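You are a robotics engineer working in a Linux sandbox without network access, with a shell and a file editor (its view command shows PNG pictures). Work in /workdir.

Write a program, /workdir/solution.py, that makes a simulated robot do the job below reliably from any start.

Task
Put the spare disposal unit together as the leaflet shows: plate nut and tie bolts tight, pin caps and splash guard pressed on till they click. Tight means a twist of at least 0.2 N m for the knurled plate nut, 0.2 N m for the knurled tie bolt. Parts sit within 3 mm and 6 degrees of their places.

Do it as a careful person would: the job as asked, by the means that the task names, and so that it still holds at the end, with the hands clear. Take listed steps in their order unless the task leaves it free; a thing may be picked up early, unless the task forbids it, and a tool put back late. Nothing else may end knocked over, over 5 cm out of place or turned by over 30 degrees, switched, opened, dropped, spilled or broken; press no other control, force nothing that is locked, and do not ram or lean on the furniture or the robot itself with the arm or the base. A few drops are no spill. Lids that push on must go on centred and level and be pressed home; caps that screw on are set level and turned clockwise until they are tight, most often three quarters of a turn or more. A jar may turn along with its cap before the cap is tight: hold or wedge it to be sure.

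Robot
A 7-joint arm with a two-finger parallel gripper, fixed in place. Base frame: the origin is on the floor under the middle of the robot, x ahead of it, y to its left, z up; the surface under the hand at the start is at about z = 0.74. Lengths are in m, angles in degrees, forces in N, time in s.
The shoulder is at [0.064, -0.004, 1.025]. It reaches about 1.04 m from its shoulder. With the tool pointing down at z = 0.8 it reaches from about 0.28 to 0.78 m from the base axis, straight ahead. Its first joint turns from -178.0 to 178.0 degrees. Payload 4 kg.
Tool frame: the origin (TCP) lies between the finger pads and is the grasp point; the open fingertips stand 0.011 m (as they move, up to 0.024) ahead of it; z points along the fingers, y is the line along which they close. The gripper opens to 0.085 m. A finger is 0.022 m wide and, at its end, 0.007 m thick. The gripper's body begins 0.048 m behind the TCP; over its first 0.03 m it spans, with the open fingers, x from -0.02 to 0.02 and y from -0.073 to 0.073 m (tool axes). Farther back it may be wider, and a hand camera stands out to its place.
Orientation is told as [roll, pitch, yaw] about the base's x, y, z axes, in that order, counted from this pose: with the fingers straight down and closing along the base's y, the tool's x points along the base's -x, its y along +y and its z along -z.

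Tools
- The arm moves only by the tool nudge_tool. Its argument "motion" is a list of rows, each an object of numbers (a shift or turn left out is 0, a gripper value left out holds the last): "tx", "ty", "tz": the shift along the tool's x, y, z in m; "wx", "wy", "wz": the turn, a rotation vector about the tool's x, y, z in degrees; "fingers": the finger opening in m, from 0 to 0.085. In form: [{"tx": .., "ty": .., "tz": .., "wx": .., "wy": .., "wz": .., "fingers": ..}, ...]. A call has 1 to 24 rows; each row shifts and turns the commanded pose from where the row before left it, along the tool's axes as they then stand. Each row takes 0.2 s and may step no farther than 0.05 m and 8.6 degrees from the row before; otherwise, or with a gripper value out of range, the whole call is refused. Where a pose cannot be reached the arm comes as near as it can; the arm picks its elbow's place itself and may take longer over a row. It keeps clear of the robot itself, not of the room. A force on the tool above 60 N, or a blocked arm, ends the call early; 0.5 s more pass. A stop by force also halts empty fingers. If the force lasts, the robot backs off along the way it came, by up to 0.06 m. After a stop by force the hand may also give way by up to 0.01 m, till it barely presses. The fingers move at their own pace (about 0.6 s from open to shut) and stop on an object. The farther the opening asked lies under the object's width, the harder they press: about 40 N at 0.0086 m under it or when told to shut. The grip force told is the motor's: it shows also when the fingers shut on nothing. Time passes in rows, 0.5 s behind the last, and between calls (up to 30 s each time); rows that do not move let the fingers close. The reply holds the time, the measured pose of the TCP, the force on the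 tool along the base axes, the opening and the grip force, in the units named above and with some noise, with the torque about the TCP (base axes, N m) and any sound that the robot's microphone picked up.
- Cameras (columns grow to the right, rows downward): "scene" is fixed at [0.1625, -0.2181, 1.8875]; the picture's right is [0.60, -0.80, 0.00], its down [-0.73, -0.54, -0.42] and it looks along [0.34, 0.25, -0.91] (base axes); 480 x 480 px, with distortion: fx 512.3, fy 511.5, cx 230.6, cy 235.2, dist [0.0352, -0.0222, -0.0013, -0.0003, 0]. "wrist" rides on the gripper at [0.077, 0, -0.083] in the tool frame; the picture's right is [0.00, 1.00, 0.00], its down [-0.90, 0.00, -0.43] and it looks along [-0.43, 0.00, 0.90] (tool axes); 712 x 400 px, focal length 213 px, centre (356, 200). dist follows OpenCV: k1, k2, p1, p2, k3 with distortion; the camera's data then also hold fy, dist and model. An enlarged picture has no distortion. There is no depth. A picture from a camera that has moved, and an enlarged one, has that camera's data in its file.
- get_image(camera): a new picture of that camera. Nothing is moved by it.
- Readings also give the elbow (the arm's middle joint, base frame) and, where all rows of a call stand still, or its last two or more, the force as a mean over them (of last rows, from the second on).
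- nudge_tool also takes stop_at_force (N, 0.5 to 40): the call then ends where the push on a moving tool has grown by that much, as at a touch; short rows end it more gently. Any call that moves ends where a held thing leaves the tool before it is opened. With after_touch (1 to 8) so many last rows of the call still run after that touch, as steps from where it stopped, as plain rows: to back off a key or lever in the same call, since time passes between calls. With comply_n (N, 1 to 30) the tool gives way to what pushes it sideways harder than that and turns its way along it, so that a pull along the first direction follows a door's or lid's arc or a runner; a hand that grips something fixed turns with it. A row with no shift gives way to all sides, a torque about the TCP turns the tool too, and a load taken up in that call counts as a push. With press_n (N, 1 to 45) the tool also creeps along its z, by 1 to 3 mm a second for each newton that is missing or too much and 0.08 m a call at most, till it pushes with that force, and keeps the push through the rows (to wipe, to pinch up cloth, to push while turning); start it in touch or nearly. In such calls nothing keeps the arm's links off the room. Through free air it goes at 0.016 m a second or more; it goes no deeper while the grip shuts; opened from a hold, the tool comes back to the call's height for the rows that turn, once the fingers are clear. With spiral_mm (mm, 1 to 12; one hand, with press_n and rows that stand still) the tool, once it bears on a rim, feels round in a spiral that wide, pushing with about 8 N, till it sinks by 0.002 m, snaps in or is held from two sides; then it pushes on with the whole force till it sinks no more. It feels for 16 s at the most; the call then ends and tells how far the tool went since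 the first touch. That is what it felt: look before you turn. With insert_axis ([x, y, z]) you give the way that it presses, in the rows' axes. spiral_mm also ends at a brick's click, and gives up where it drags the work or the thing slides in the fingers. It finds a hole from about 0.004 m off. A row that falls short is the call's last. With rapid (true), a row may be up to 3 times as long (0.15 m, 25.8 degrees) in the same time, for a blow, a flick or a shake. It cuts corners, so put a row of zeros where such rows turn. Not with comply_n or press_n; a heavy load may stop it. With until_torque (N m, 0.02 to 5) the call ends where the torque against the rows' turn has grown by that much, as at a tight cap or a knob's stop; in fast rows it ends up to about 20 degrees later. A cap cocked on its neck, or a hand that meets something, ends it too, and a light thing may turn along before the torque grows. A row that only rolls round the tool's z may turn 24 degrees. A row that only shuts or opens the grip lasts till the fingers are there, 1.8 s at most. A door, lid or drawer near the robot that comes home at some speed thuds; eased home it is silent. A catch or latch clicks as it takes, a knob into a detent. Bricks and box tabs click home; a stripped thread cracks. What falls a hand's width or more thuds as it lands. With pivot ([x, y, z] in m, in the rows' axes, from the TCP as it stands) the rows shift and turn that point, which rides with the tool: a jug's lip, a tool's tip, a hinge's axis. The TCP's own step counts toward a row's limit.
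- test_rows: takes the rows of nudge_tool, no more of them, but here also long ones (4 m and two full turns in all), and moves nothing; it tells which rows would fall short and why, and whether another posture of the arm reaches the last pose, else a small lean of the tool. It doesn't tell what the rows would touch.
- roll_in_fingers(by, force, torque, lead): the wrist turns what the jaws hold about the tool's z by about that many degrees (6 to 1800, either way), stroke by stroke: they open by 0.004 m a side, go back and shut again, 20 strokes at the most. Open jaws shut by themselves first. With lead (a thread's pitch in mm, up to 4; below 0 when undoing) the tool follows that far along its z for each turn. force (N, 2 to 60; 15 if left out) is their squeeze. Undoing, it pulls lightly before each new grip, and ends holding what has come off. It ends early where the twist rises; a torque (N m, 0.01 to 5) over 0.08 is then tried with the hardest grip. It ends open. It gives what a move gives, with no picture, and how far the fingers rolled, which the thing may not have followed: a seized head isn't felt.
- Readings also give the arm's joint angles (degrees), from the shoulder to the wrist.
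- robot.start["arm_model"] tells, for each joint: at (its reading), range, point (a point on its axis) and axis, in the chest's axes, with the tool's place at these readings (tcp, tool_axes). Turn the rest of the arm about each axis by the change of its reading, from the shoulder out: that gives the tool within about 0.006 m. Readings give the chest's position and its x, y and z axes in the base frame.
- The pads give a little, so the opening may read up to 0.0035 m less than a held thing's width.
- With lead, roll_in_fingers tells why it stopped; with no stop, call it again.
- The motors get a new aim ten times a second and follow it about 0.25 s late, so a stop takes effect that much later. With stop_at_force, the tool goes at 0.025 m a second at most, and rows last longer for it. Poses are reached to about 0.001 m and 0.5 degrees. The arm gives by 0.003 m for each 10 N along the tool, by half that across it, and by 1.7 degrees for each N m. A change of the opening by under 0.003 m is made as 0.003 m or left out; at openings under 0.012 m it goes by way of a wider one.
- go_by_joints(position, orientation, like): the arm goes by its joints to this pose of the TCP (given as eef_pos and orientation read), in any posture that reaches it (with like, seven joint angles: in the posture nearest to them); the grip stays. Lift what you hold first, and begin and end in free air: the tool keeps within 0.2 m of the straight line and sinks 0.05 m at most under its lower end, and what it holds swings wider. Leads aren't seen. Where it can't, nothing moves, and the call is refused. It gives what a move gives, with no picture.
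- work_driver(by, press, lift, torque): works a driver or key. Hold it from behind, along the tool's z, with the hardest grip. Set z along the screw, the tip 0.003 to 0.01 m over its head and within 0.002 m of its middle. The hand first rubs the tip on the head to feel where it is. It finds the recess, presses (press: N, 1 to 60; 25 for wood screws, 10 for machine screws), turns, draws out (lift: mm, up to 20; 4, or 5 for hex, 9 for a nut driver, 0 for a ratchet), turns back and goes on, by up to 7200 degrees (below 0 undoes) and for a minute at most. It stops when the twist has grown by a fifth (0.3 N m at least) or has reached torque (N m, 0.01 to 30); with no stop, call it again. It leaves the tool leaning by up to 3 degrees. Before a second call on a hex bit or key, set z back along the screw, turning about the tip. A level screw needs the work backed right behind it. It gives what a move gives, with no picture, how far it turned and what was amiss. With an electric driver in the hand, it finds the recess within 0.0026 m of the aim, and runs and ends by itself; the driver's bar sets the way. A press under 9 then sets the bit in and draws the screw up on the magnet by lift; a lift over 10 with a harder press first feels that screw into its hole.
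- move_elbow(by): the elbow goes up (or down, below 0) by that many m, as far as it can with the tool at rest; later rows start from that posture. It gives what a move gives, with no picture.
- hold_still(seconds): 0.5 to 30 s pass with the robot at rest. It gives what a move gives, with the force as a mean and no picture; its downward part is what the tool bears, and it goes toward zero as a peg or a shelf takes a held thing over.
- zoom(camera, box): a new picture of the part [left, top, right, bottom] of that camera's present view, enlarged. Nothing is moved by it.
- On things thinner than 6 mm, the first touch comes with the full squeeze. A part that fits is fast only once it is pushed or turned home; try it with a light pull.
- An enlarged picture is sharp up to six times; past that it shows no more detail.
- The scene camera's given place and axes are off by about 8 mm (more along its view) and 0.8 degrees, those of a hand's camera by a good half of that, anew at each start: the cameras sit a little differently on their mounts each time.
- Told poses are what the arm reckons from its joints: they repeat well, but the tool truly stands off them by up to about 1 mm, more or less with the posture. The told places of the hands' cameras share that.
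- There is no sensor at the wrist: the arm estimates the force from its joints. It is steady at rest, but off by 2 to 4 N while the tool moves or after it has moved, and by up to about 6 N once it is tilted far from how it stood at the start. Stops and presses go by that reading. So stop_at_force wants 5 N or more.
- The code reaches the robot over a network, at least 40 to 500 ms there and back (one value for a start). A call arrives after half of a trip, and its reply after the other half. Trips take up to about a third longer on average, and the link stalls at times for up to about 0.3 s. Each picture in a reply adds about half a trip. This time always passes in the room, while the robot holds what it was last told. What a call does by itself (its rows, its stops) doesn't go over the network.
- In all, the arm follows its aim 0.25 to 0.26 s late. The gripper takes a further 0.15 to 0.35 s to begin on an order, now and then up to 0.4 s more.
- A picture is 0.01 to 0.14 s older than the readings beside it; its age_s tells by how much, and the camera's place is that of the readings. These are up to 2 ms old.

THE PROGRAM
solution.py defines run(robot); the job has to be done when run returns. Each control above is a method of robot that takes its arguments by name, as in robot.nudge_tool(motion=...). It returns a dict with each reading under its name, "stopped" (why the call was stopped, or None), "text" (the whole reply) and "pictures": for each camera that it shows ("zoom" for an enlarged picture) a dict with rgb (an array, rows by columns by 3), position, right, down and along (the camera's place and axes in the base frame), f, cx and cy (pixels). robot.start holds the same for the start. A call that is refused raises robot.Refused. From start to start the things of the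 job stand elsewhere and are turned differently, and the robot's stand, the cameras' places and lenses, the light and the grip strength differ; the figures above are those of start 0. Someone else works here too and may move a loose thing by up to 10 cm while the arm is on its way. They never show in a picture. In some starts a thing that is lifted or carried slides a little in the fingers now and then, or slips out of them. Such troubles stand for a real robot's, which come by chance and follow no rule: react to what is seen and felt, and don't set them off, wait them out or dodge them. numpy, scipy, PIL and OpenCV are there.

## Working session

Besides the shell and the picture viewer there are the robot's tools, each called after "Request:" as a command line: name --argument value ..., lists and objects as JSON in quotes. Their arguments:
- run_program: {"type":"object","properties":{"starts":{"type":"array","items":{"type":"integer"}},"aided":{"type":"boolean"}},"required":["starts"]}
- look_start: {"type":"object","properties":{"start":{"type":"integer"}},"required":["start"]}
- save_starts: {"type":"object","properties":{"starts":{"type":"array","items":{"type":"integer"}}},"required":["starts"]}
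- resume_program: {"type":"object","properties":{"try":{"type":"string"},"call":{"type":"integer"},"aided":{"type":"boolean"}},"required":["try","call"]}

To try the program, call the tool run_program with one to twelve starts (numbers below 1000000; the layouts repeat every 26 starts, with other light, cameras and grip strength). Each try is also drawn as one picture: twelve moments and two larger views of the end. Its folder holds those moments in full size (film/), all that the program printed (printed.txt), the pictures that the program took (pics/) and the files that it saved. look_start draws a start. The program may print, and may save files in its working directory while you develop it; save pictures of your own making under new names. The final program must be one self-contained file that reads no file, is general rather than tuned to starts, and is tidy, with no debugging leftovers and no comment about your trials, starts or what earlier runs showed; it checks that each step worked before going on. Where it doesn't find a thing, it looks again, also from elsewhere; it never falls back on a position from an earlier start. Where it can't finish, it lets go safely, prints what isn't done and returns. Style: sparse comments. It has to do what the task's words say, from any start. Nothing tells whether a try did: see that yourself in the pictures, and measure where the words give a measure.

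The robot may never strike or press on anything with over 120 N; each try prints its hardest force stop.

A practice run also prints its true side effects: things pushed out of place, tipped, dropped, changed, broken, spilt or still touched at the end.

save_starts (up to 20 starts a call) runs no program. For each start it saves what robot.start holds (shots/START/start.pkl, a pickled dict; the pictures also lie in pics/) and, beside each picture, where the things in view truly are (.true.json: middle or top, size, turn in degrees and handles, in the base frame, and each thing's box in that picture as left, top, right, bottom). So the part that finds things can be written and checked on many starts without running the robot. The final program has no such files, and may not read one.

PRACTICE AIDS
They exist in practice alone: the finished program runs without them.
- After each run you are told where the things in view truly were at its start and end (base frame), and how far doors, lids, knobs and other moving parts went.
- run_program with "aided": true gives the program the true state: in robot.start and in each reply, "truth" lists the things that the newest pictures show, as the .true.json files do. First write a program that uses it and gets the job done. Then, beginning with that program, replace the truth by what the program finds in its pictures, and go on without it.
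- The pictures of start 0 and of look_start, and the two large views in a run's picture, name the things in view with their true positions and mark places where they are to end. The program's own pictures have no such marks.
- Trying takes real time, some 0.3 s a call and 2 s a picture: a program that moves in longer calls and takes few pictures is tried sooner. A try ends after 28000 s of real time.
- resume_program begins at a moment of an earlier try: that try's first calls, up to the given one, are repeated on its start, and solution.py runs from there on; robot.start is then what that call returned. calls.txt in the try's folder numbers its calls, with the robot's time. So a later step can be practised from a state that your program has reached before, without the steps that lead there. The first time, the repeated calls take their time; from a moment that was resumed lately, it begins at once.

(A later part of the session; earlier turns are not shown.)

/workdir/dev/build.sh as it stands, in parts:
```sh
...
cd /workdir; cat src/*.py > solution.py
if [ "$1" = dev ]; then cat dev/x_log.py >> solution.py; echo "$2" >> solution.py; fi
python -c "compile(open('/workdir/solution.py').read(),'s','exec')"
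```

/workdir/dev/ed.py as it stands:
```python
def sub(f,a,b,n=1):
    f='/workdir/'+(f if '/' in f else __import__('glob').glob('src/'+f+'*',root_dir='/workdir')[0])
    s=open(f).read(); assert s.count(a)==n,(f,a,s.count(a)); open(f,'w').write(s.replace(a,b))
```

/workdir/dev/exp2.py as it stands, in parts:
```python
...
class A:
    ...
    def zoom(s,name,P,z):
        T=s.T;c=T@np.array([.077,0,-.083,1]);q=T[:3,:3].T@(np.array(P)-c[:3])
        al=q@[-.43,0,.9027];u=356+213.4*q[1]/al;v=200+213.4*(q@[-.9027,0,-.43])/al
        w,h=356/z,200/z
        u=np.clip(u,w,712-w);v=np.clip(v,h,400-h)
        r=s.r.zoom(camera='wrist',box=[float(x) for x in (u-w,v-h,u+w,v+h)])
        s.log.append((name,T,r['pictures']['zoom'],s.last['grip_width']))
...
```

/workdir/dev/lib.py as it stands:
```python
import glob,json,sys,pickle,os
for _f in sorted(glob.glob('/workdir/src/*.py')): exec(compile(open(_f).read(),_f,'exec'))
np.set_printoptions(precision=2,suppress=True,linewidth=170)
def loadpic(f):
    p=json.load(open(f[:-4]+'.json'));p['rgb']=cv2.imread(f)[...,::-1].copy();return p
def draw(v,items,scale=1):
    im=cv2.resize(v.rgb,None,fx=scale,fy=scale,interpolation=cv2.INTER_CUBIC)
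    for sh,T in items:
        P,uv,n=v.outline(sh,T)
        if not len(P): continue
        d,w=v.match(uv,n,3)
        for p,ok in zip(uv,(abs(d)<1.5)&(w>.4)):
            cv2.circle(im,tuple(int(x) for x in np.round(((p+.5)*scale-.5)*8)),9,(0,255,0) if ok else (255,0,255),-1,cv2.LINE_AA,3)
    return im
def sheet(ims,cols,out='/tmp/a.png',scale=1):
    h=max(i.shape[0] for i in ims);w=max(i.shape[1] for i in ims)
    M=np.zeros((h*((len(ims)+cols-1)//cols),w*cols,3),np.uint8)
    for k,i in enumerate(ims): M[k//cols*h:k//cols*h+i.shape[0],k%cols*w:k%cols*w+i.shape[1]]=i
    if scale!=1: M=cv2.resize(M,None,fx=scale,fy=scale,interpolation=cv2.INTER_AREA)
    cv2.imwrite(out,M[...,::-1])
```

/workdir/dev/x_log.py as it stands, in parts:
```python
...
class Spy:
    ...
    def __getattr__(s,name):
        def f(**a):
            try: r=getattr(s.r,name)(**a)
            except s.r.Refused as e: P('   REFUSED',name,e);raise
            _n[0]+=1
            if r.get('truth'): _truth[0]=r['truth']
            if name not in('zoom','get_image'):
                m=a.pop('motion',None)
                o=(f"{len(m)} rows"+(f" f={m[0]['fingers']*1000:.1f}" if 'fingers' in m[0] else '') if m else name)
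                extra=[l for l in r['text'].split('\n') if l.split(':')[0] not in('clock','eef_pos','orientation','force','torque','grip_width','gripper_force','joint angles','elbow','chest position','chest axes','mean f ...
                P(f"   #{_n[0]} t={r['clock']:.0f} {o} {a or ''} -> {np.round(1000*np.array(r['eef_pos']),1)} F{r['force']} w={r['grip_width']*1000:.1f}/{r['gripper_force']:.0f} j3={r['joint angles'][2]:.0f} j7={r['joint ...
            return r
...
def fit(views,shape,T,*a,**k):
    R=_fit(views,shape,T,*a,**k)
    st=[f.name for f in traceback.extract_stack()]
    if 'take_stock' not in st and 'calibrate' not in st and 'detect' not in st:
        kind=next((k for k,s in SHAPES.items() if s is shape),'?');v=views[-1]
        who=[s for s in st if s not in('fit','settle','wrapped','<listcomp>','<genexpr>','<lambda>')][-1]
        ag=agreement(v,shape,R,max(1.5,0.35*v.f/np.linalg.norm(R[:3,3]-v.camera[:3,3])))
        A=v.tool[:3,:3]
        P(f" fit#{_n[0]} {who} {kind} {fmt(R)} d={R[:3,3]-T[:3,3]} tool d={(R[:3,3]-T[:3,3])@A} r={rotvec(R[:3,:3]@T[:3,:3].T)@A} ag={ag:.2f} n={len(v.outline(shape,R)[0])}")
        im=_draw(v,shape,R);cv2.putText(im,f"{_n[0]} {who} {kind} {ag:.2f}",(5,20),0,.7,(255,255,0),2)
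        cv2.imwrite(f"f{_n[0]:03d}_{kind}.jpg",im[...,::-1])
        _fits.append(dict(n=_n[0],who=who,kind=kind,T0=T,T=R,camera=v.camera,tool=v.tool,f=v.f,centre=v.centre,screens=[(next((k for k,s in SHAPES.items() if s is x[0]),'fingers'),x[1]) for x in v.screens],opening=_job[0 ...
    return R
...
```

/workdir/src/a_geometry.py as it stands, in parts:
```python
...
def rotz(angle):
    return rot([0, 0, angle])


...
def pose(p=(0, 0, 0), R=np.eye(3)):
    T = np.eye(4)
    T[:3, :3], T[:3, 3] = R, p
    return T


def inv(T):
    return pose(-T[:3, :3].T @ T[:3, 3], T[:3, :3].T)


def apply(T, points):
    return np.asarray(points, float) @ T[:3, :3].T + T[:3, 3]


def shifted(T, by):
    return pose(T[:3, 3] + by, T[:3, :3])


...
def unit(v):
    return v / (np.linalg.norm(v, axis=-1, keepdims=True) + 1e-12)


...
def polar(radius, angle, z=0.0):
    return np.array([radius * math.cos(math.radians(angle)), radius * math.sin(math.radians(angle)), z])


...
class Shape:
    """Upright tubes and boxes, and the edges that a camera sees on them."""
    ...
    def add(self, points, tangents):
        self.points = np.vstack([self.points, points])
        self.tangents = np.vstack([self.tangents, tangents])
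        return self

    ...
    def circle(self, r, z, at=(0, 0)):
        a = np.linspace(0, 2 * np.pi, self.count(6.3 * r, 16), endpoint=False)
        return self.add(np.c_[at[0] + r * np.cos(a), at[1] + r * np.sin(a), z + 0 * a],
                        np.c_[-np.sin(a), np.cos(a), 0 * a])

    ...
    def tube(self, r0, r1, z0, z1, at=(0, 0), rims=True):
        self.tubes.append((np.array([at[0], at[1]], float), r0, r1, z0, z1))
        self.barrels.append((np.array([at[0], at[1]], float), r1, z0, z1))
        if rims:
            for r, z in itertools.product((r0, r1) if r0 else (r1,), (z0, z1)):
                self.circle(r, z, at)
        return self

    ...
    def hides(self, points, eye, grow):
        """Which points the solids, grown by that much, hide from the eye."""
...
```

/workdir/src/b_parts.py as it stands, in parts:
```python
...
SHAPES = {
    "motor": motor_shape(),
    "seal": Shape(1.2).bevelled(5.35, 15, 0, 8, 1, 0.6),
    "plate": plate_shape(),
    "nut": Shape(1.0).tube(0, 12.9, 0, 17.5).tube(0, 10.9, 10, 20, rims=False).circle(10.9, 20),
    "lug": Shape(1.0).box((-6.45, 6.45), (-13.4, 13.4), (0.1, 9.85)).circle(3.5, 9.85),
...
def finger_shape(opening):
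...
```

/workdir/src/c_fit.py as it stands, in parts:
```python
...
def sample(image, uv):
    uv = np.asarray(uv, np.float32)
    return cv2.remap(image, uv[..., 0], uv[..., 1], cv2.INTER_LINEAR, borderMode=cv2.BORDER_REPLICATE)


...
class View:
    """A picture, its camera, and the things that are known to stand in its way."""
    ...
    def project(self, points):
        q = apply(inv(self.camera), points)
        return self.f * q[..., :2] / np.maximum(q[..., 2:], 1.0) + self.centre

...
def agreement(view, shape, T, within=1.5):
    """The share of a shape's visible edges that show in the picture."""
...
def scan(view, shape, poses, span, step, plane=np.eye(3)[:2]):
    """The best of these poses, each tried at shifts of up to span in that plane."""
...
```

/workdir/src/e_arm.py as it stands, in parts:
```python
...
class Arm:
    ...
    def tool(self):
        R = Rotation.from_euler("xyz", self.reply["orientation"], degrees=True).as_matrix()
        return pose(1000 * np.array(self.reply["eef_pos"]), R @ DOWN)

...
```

```bash
cd /workdir; cut -c1-330 runs/010_start0/out.txt | grep -v "^  File\|^    " | head -40
```

```text
   #52 t=118 hold_still {'seconds': 0.5} -> [523.8 150.9 892.9] F[0.3, -0.5, 0.7] w=36.4/0 j3=54 j7=-47   
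== install nut (call 52, real 51)
 plan nut [690.97 164.56 738.2 ] tilt 0.0 yaw 0.0 pick lean 0 q=[ 15.  62.   0.  55.  -0.  63. -45.] place lean 0 q=[ 18.  34.   0.  92.   0.  54. -48.] 0.3s
   #53 t=120 2 rows f=36.0  -> [523.9 150.6 915.8] F[-0.3, -0.1, 0.1] w=36.4/0 j3=55 j7=-49   ["joints allow a turn about the tool's z of"]
   #54 t=123 go_by_joints {'position': [0.6909725751344814, 0.16456497532378628, 0.9151387156093896], 'orientation': [-4.147137971379006e-09, 2.985866568301772e-09, 150.0], 'like': [14.607046608633107, 54.18561340978565, 0.0, 44.29055402199965, -8.651541186180649e-10, 81.52383256317667, -44.607046608505584]} -> [691.  164.9 914.
   #55 t=124 5 rows  -> [690.9 164.7 814.8] F[0.9, 0.9, 1.8] w=36.4/0 j3=1 j7=-44   ["joints allow a turn about the tool's z of"]
 fit#56 pick nut [689.19 165.08 738.19] tilt 0.0 yaw -0.0 d=[ 0.01 -0.08 -0.01] tool d=[0.05 0.07 0.01] r=[ 0. -0. -0.] ag=0.66 n=229
   #57 t=127 7 rows {'stop_at_force': 10} -> [688.9 165.1 770. ] F[0.6, 0.0, 0.5] w=36.4/0 j3=1 j7=-44   ["joints allow a turn about the tool's z of"]
   #58 t=129 1 rows f=17.0  -> [688.9 165.2 770.3] F[0.4, -0.1, 0.6] w=25.6/36 j3=1 j7=-44   ["joints allow a turn about the tool's z of"]
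   #59 t=130 4 rows  -> [689.4 164.6 815. ] F[0.4, -0.1, 0.1] w=25.6/36 j3=1 j7=-44   ["joints allow a turn about the tool's z of"]
   #60 t=132 4 rows  -> [689.4 165.2 890. ] F[0.7, 0.0, -0.2] w=25.6/35 j3=1 j7=-44   ["joints allow a turn about the tool's z of"]
   #61 t=135 go_by_joints {'position': [0.524183457217441, 0.15014683353607003, 0.9121187827601034], 'orientation': [0.10001352862239307, 6.480127805551269e-06, 150.25716813697923], 'like': [17.952465077686394, 31.37939830161032, 0.0, 89.70976680463028, 0.07855167501628106, 58.98482193511267, -47.735815356327066]} -> [523.9 150.
   #62 t=136 2 rows  -> [523.8 150.3 912.3] F[1.5, 0.2, -1.1] w=25.6/36 j3=1 j7=-47   ["joints allow a turn about the tool's z of"]
   #63 t=137 2 rows  -> [523.9 150.3 901.5] F[1.4, 0.4, -1.6] w=25.6/36 j3=1 j7=-47   ["joints allow a turn about the tool's z of"]
 fit#64 check_grasp nut [523.84 149.82 870.22] tilt 0.4 yaw -0.1 d=[ 0.32 -0.23  0.58] tool d=[ 0.39  0.04 -0.58] r=[-0.25 -0.31 -0.  ] ag=0.69 n=182
 fit#65 seat_of motor [524.53 150.18 739.94] tilt 0.0 yaw -89.9 d=[ 0.06  0.15 -0.01] tool d=[-0.02 -0.16  0.01] r=[-0.  0. -0.] ag=0.88 n=640
   #66 t=139 2 rows  -> [524.2 150.3 897. ] F[0.6, 0.5, -1.3] w=25.6/36 j3=0 j7=-47   ["joints allow a turn about the tool's z of"]
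   #67 t=141 9 rows {'stop_at_force': 7} -> [523.2 151.1 888. ] F[0.0, 2.3, 1.2] w=25.6/35 j3=0 j7=-47 stopped in row 7 (force) STOP ["joints allow a turn about the tool's z of", 'stopped in row 7']
   #68 t=142 1 rows f=34.0  -> [524.4 150.9 888.4] F[0.3, 0.6, -0.2] w=34.5/0 j3=1 j7=-48   ["joints allow a turn about the tool's z of"]
   #69 t=143 4 rows  -> [524.7 150.3 918.5] F[-0.8, 1.4, 0.7] w=34.5/0 j3=1 j7=-48   ["joints allow a turn about the tool's z of"]
 fit#70 install nut [523.29 150.87 856.7 ] tilt 0.6 yaw 0.0 d=[ 0.04 -0.11  0.23] tool d=[ 0.09  0.08 -0.23] r=[-0.13 -0.32 -0.  ] ag=0.68 n=167
== tighten nut (call 70, real 68)
   #71 t=147 go_by_joints {'position': [0.5245304101160426, 0.15018044798099014, 0.913636562473303], 'orientation': [0.0, 0.0, -165.0], 'like': [17.90099544319482, 31.266104892962257, 0.0, 89.59229662665001, -0.0, 59.14159848038773, -2.9009954431948017]} -> [524.8 150.4 914. ] F[0.8, 0.2, -1.1] w=34.5/0 j3=-0 j7=-3   
   #72 t=148 2 rows  -> [524.6 150.4 913.9] F[0.9, 0.3, -1.0] w=34.5/0 j3=-0 j7=-3   ["joints allow a turn about the tool's z of"]
   #73 t=150 6 rows {'stop_at_force': 10} -> [524.4 150.1 888.5] F[0.4, 0.5, 0.1] w=34.5/0 j3=-0 j7=-3   ["joints allow a turn about the tool's z of"]
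   #74 t=214 roll_in_fingers {'by': 1800, 'torque': 0.35, 'lead': 1.5} -> [524.5 150.5 885.4] F[0.9, 0.4, 0.2] w=38.4/0 j3=49 j7=-174 fingers rolled: 920.0| strokes: 6  ['fingers rolled', 'strokes']
   #75 t=286 roll_in_fingers {'by': 1800, 'torque': 0.35, 'lead': 1.5} -> [524.3 150.4 882.6] F[0.2, -0.7, 1.3] w=38.4/0 j3=48 j7=-174 fingers rolled: 900.0| strokes: 6  ['fingers rolled', 'strokes']
   #76 t=326 roll_in_fingers {'by': 1800, 'torque': 0.35, 'lead': 1.5} -> [525.  150.9 881.5] F[0.3, -1.1, 0.9] w=38.4/0 j3=32 j7=-121 fingers rolled: 322.0| strokes: 4| stopped: the twist at the wrist rose to the torque asked for STOP ['fingers rolled', 'strokes']
   #77 t=328 4 rows  -> [524.5 150.9 912.1] F[-0.2, -0.1, 0.0] w=38.4/0 j3=33 j7=-122   ["joints allow a turn about the tool's z of"]
 fit#78 tighten nut [524.53 150.18 847.94] tilt 0.0 yaw -0.1 d=[0. 0. 0.] tool d=[0. 0. 0.] r=[0. 0. 0.] ag=0.00 n=0
 truth [([525.0, 150.0, 859.0], 125.0)]
== install lug (call 78, real 231)
 plan lug [381.64  75.22 740.15] tilt 0.0 yaw 140.1 pick lean 0 q=[ 13.  34.   0. 128.  -0.  18. -53.] place lean 1 q=[  15.   34.    0.   95.    1.   50. -106.] 0.0s
   #79 t=332 go_by_joints {'position': [0.38163540400123186, 0.07522237700086504, 0.9110346102074182], 'orientation': [-2.3616254620802905e-10, -8.997407527298513e-10, 140.07523804987858], 'like': [13.14259862567744, 13.639298991918057, 0.0, 119.0318283415846, -1.1711754194756367e-09, 47.32887266684921, -53.06736057500507]} -> [
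   #80 t=334 5 rows  -> [381.7  75.3 810.4] F[0.7, 0.0, 0.3] w=38.4/0 j3=1 j7=-52   ["joints allow a turn about the tool's z of"]
 fit#81 pick lug [379.4   80.68 740.16] tilt 0.0 yaw 139.9 d=[0.17 0.06 0.01] tool d=[ 0.09 -0.15 -0.01] r=[-0.   -0.    0.16] ag=0.06 n=147
 TROUBLE in install it is not where it was
Traceback (most recent call last):
<run_path>.Trouble: it is not where it was
```

```bash
cd /workdir/dev; python - <<'E'
from ed import sub
sub('dev/x_log.py',",[k for k in r if k not in s.start and k!='mean force'] or '')",")")
sub('dev/x_log.py',"m=a.pop('motion',None)","m=a.pop('motion',None);a=a if name!='go_by_joints' else {}")
sub('dev/x_log.py',"_fits.append(dict(","_fits.append(dict(png=cv2.imencode('.png',v.rgb)[1],")
E
cat >> lib.py <<'E'
def loadfits(run):
    out=[]
    for d in sorted(glob.glob('/workdir/runs/'+run)):
        if os.path.exists(d+'/fits.pkl'):
            for f in pickle.load(open(d+'/fits.pkl','rb')): f['run']=d.split('/')[-1];out.append(f)
    return out
def fitview(f):
    C=f['camera']
    rgb=cv2.imdecode(f['png'],1) if 'png' in f else cv2.imread(f"/workdir/runs/{f['run']}/pics/{f['n']-f.get('off',0):03d}_zoom.png")[...,::-1].copy()
    return View(dict(rgb=rgb,f=f['f'],cx=f['centre'][0]+.5,cy=f['centre'][1]+.5,position=C[:3,3]/1000,right=C[:3,0],down=C[:3,1],along=C[:3,2]),tool=f['tool'],
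      screens=[(finger_shape(f['opening']),T,.6) if k=='fingers' else (SHAPES[k],T,.4) for k,T in f['screens']])
E
ls ../runs/010_start0/pics | grep png | tr '\n' ' '
cat > t1.py <<'E'
from lib import *
F=[f for f in loadfits('009*') if f['kind']=='nut']
ims=[]
for f,T in zip(F,[pose([690.6,164.4,740]),None,pose([524.47,150.15,857.2]),pose([524.47,150.15,850.6])]):
    if T is None: continue
    v=fitview(f);v.screens=v.screens[:1]
    ims.append(draw(v,[(SHAPES['nut'],T)],1.6)[:,250:890])
sheet(ims,3)
E
python t1.py
```

```text
064_zoom.png 070_zoom.png 079_zoom.png 080_zoom.png 086_zoom.png 098_zoom.png 101_zoom.png [ WARN:0@0.849] global loadsave.cpp:275 findDecoder imread_('/workdir/runs/009_start0/pics/053_zoom.png'): can't open/read file: check file path/integrity
Traceback (most recent call last):
  File "/workdir/dev/t1.py", line 6, in <module>
    v=fitview(f);v.screens=v.screens[:1]
  File "/workdir/dev/lib.py", line 29, in fitview
    rgb=cv2.imdecode(f['png'],1) if 'png' in f else cv2.imread(f"/workdir/runs/{f['run']}/pics/{f['n']-f.get('off',0):03d}_zoom.png")[...,::-1].copy()
                                                    ~~~~~~~~~~~~~~~~~~~~~~~~~~~~~~~~~~~~~~~~~~~~~~~~~~~~~~~~~~~~~~~~~~~~~~~~~~~~~~~~~^^^^^^^^^^
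TypeError: 'NoneType' object is not subscriptable
```

View /tmp/a.png

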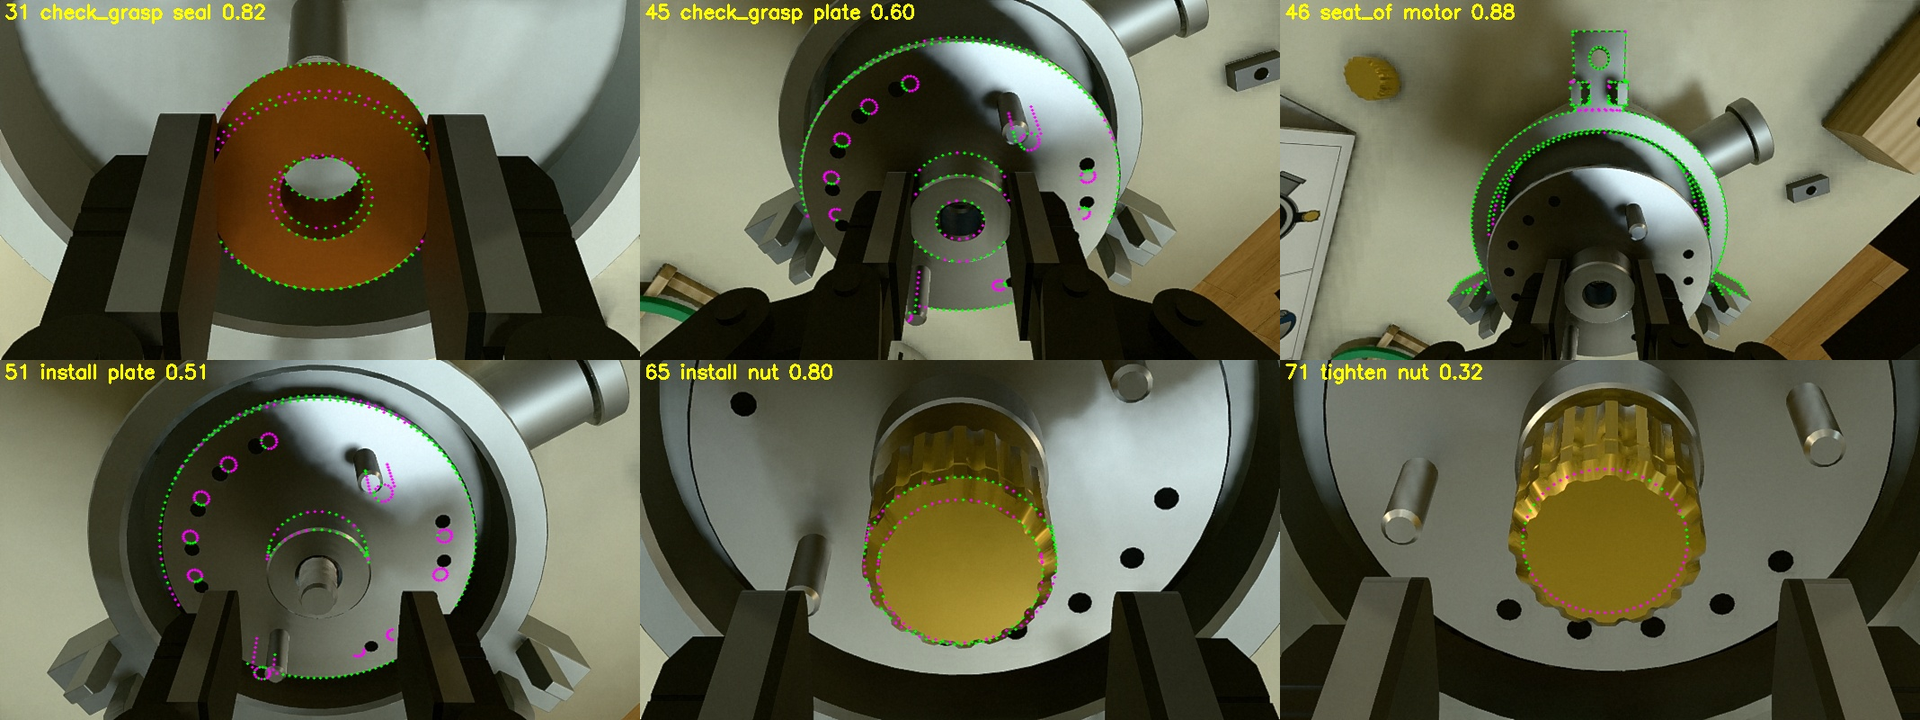

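```bash
cd /workdir/dev; cat > t1.py <<'E'
from lib import *
def attach(f):
    js=glob.glob(f"/workdir/runs/{f['run']}/pics/*zoom.json")
    j=min(js,key=lambda j:abs(json.load(open(j))['f']-f['f'])+abs(json.load(open(j))['cx']-f['centre'][0]-.5)+abs(json.load(open(j))['cy']-f['centre'][1]-.5))
    f['png']=cv2.imencode('.png',cv2.imread(j[:-5]+'.png')[...,::-1])[1]
F=[f for f in loadfits('009*')+loadfits('010*') if f['kind']=='nut']
ims=[]
for f,T in zip(F,[pose([690.6,164.4,740]),None,pose([524.47,150.15,857.2]),None,None,None,None,pose([524.47,150.15,848.5])]):
    if T is None: continue
    attach(f);v=fitview(f)
    P=apply(T,SHAPES['nut'].points)
    print([(k,int(s.hides(apply(inv(S),P),apply(inv(S),v.camera[:3,3]),g).sum())) for (k,_),(s,S,g) in zip(f['screens'],v.screens)])
    v.screens=v.screens[:1]
    ims.append(draw(v,[(SHAPES['nut'],T)],1.6)[:,250:890])
sheet(ims,3)
E
python t1.py && echo ok
```

```text
[('fingers', 0), ('motor', 0), ('gasket', 0), ('leaflet', 0), ('hopper', 0), ('block', 0), ('guard', 0), ('ring', 0), ('mount', 0), ('plate', 0), ('bolt', 0), ('bolt', 0), ('bolt', 0), ('seal', 0), ('cap', 0), ('cap', 0), ('lug', 0), ('lug', 0)]
[('fingers', 0), ('motor', 0), ('gasket', 0), ('leaflet', 0), ('hopper', 0), ('block', 0), ('guard', 0), ('ring', 0), ('mount', 0), ('plate', 0), ('bolt', 0), ('bolt', 0), ('bolt', 0), ('seal', 81), ('cap', 0), ('cap', 0), ('lug', 0), ('lug', 0)]
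[('fingers', 0), ('motor', 1), ('gasket', 0), ('leaflet', 0), ('hopper', 0), ('block', 0), ('guard', 0), ('ring', 0), ('mount', 0), ('plate', 81), ('bolt', 0), ('bolt', 0), ('bolt', 0), ('seal', 133), ('cap', 0), ('cap', 0), ('lug', 0), ('lug', 0)]
ok
```

View /tmp/a.png

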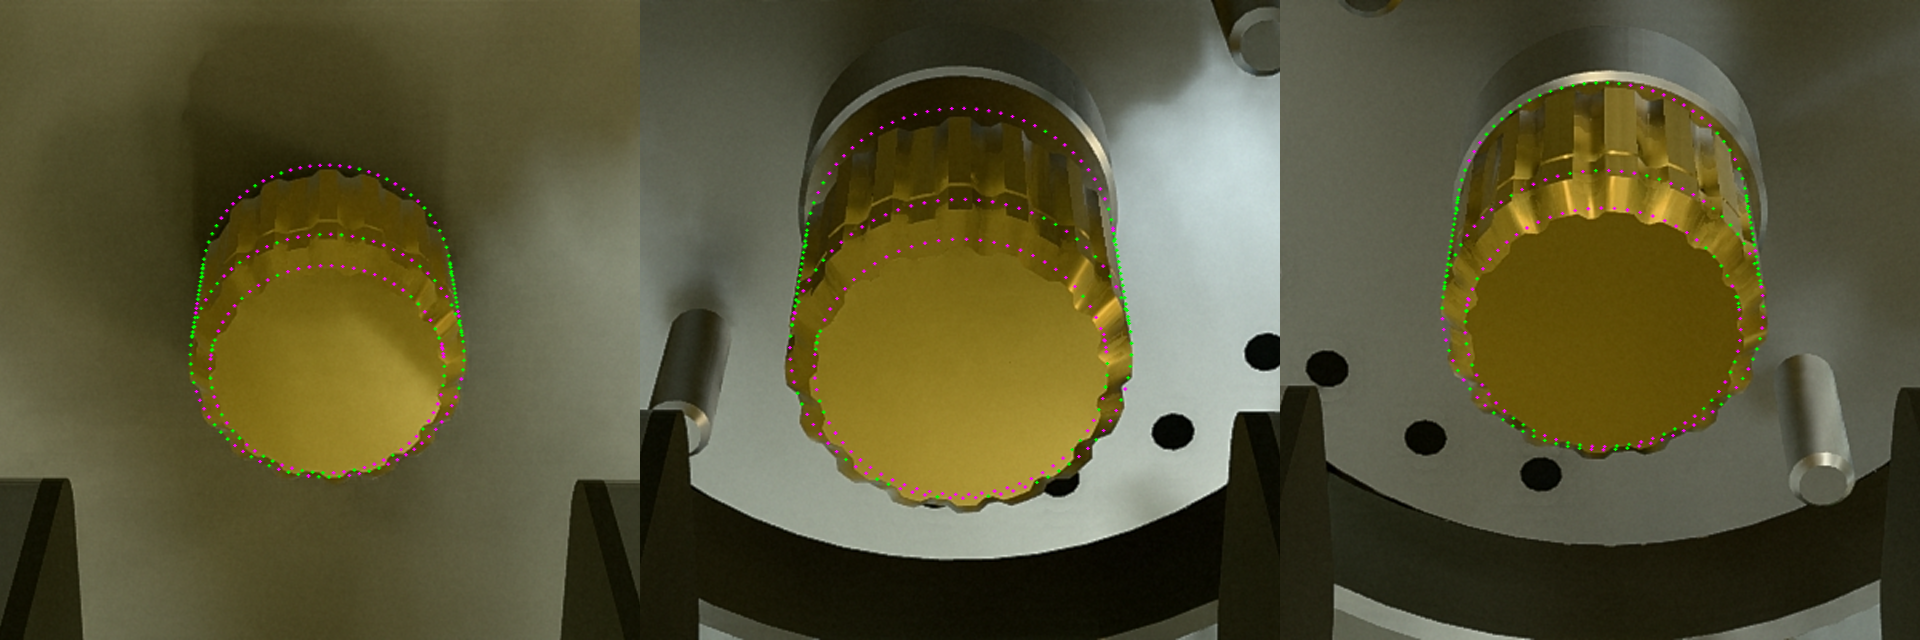

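```bash
cd /workdir/dev; python - <<'E'
from ed import sub
sub('a_','''    def line(self, a, b):''','''    def knurl(self, r, z, depth, ribs=18):
        a = (np.arange(6 * ribs)[:, None] + [-0.3, 0, 0.3]) * np.pi / 3 / ribs
        radius = r - depth * np.sqrt((0.77 * np.cos(ribs * a) + 0.23).clip(0))
        points = np.dstack([radius * np.cos(a), radius * np.sin(a), z + 0 * a])
        return self.add(points[:, 1], unit(points[:, 2] - points[:, 0]))

    def line(self, a, b):''')
E
cat > t1.py <<'E'
from lib import *
def attach(f):
    js=glob.glob(f"/workdir/runs/{f['run']}/pics/*zoom.json")
    j=min(js,key=lambda j:abs(json.load(open(j))['f']-f['f'])+abs(json.load(open(j))['cx']-f['centre'][0]-.5)+abs(json.load(open(j))['cy']-f['centre'][1]-.5))
    f['png']=cv2.imencode('.png',cv2.imread(j[:-5]+'.png')[...,::-1])[1]
F=[f for f in loadfits('009*')+loadfits('010*') if f['kind']=='nut']
V=[]
for f in F: attach(f);v=fitview(f);v.screens=v.screens[:1];V.append(v)
def mk(p): return Shape(1.0).tube(0,p[6],p[5],p[1],rims=False).knurl(p[0],p[5],p[4]).knurl(p[0],p[1],p[4]).knurl(p[2],20,p[3])
def mk2(p):
    s=mk(p);s.tubes=[(np.zeros(2),0,12.1,0,17.5),(np.zeros(2),0,10.4,0,20)];return s
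def solve(sh,v,T):
    T=pose(T[:3,3])
    T=scan(v,sh,[T@pose(R=rotz(a)) for a in np.arange(0,20,2.5)],3,0.25)
    return fit([v],sh,T,[3,3,3,0,0,5],(4,3,3,2,2))
p=np.array([13,17.7,11.2,.6,.9,1,12.8])
Ts=[solve(mk2(p),v,f['T']) for v,f in zip(V,F)]
def sc(p):
    sh=mk2(p);return np.mean([agreement(v,sh,T2:=fit([v],sh,T,[3,3,3,0,0,5],(3,2)),1.)+agreement(v,sh,T2,2.) for v,T in zip(V,Ts)])
best=sc(p);print(best)
for st in (.3,.15,.08):
  for i in range(7):
    for sg in (1,-1):
        while True:
            q=p.copy();q[i]+=sg*st;s=sc(q)
            if s<=best: break
            p,best=q,s
  Ts=[solve(mk2(p),v,T) for v,T in zip(V,Ts)];best=sc(p);print(p,best)
for f,v,T in zip(F,V,Ts): print(f['who'],f['T0'][:3,3],T[:3,3],round(agreement(v,mk2(p),T,2.5),2))
E
python t1.py
```

```text
0.8453338257968426
[13.  18.  11.2  0.3  0.   0.7 13.1] 1.050586972385645
[13.15 17.85 11.2   0.15  0.    0.4  13.1 ] 1.1707110889256
[13.15 17.69 11.2   0.07  0.    0.48 13.02] 1.1761899963021278
pick [689.17 165.16 738.2 ] [689.51 164.96 738.43] 0.69
check_grasp [524.9  150.06 870.11] [525.41 149.93 871.24] 0.67
install [523.9  150.47 857.2 ] [523.77 150.74 857.18] 0.71
tighten [524.31 150.15 849.07] [525.14 150.31 849.74] 0.71
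pick [689.17 165.16 738.2 ] [689.56 164.95 738.37] 0.71
check_grasp [523.52 150.05 869.64] [524.53 149.7  870.8 ] 0.67
install [523.25 150.98 856.47] [523.91 150.83 857.08] 0.71
tighten [524.53 150.18 847.94] [524.92 151.01 847.68] 0.72
```

```bash
cd /workdir/dev; sed -i 's/ribs=18/ribs=20/' ../src/a_geometry.py; sed -i 's/np.arange(0,20,2.5)/np.arange(0,18,2)/' t1.py; python t1.py
```

```text
0.8342747278511524
[13.  17.4 11.2  0.   0.   1.3 13.1] 1.0664614327251911
[13.15 17.85 11.05  0.    0.    1.6  13.1 ] 1.114056471735239
[13.07 17.77 11.05  0.    0.    1.6  13.02] 1.128826167434454
pick [689.17 165.16 738.2 ] [689.83 164.77 739.21] 0.67
check_grasp [524.9  150.06 870.11] [525.87 149.66 871.97] 0.68
install [523.9  150.47 857.2 ] [524.06 150.56 857.77] 0.71
tighten [524.31 150.15 849.07] [525.06 150.3  849.59] 0.72
pick [689.17 165.16 738.2 ] [689.84 164.78 739.01] 0.7
check_grasp [523.52 150.05 869.64] [525.03 149.42 871.48] 0.68
install [523.25 150.98 856.47] [524.2  150.65 857.63] 0.73
tighten [524.53 150.18 847.94] [524.95 150.95 847.07] 0.76
```

```bash
cd /workdir/dev; head -9 t1.py > t2.py; cat >> t2.py <<'E'
ims=[]
for v,T in ((V[3],pose([524.47,150.15,851])),(V[7],pose([524.47,150.15,848.8])),(V[2],pose([524.47,150.15,858.5]))):
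    x,y=np.meshgrid(np.arange(-15,15,.06),np.arange(-15,15,.06))
    im=sample(v.rgb,v.project(apply(T,np.dstack([x,y,0*x+20]))));im=(255*(im/255)**.7).astype(np.uint8)
    for r in (10,11,12):
        for a in range(0,360,3): p=(polar(r,a)[:2]+15)/.06;im[int(p[1]),int(p[0])]=(0,0,255)
    ims.append(im)
sheet(ims,3)
E
python t2.py
```

```text
(no output)
```

View /tmp/a.png

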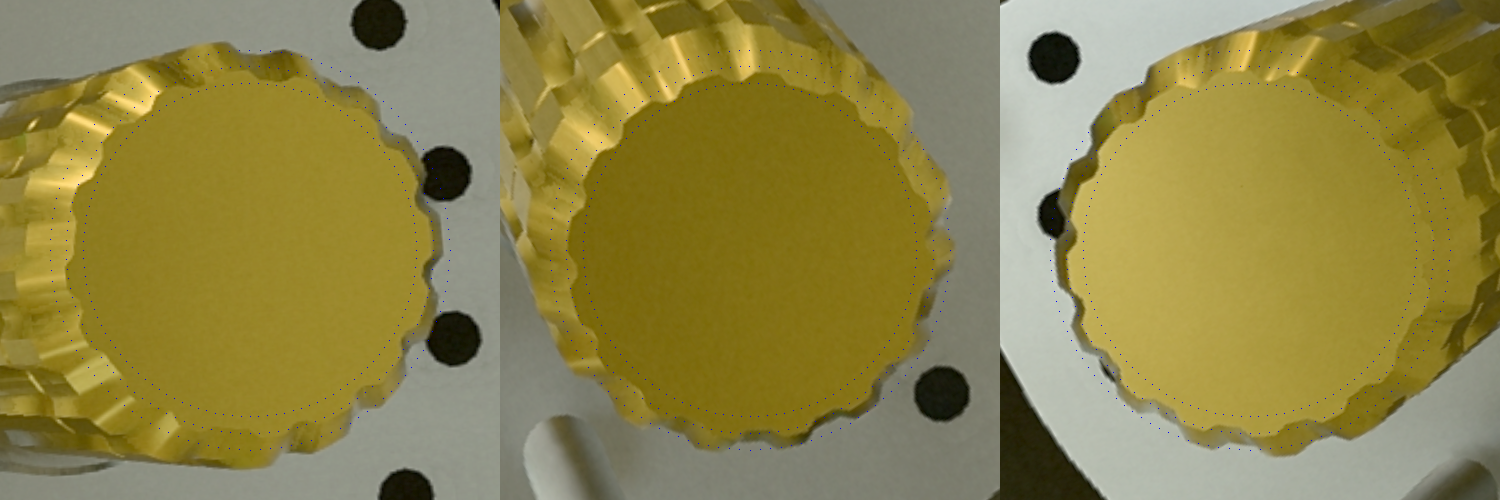

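```bash
cd /workdir/dev; python - <<'E'
s=open('../src/a_geometry.py').read()
s=s[:s.index('    def knurl')]+s[s.index('    def line'):]
open('../src/a_geometry.py','w').write(s)
E
head -9 t1.py > t2.py; cat >> t2.py <<'E'
def small(v,k):
    C=v.camera;w=View(dict(rgb=cv2.resize(v.rgb,None,fx=k,fy=k,interpolation=cv2.INTER_AREA),f=v.f*k,cx=(v.centre[0]+.5)*k,cy=(v.centre[1]+.5)*k,position=C[:3,3]/1000,right=C[:3,0],down=C[:3,1],along=C[:3,2]),tool=v.tool,screens=v.screens);return w
P0=pose([690.6,164.4,740])
tr=[P0,shifted(F[1]['T0'],P0[:3,3]-F[0]['T'][:3,3]),pose([524.47,150.15,858.5]),pose([524.47,150.15,851]),P0,shifted(F[5]['T0'],P0[:3,3]-F[4]['T'][:3,3]),pose([524.47,150.15,858.5]),pose([524.47,150.15,848.8])]
for k in (1,.5,.375,.25):
  for zb,rb in ((0.5,12.6),(1.5,12.6)):
    sh=Shape(1.0).tube(0,12.95,1,17.5,rims=False).circle(10.8,20).circle(12.7,17.8).circle(rb,zb)
    sh.tubes=[(np.zeros(2),0,12.5,0,17.5),(np.zeros(2),0,10.8,0,20)]
    E=[];A=[]
    for v,T in zip(V,tr):
        w=small(v,k);R=fit([w],sh,scan(w,sh,[T],3,.3),[3,3,3,0,0,0],(4,3,2,2));E.append((R[:3,3]-T[:3,3])@v.tool[:3,:3]);A.append(agreement(w,sh,R))
    E=np.array(E);print(k,zb,E[:,0],E[:,2],round(np.mean(A),2))
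E
python t2.py
```

```text
1 0.5 [-0.39 -0.51  0.11  0.2  -0.09  0.03  0.39  0.52] [ 0.44 -0.23  0.21  0.36  0.25 -0.13 -0.08 -0.79] 0.5
1 1.5 [-0.31 -0.04  0.06  0.28  0.23  0.19  0.29 -0.05] [ 0.31 -0.36  0.28  0.24 -1.01 -0.31  0.06  0.07] 0.5
0.5 0.5 [-0.31  0.36  0.17  0.37 -0.27  0.26  0.43  0.23] [ 0.1  -1.06 -0.43 -0.17 -0.11 -0.36 -0.62 -0.48] 0.78
0.5 1.5 [-0.12  0.53  0.11  0.56 -0.16  1.05  0.52  0.46] [-0.18 -1.26  0.15 -0.43  0.21 -1.07 -0.72 -0.82] 0.75
0.375 0.5 [-0.46  0.24  0.15  0.35 -0.34  0.68  0.23  0.38] [ 0.24 -0.97 -0.46 -0.35  0.14 -0.67 -0.38 -0.89] 0.86
0.375 1.5 [-0.15  0.62  0.33  0.54  0.01  1.05  0.47  0.44] [-0.2  -1.4  -0.45 -0.58 -0.3  -1.09 -0.5  -0.92] 0.84
0.25 0.5 [-0.73 -0.19  0.01  0.26 -0.6   0.32  0.22 -0.02] [ 0.7  -0.44 -0.4  -0.43  0.64 -0.23 -0.39 -0.24] 0.9
0.25 1.5 [-0.41  0.35  0.06  0.43 -0.31  0.87  0.31 -0.07] [ 0.36 -1.03 -0.45 -0.63  0.21 -0.81 -0.49 -0.17] 0.9
```

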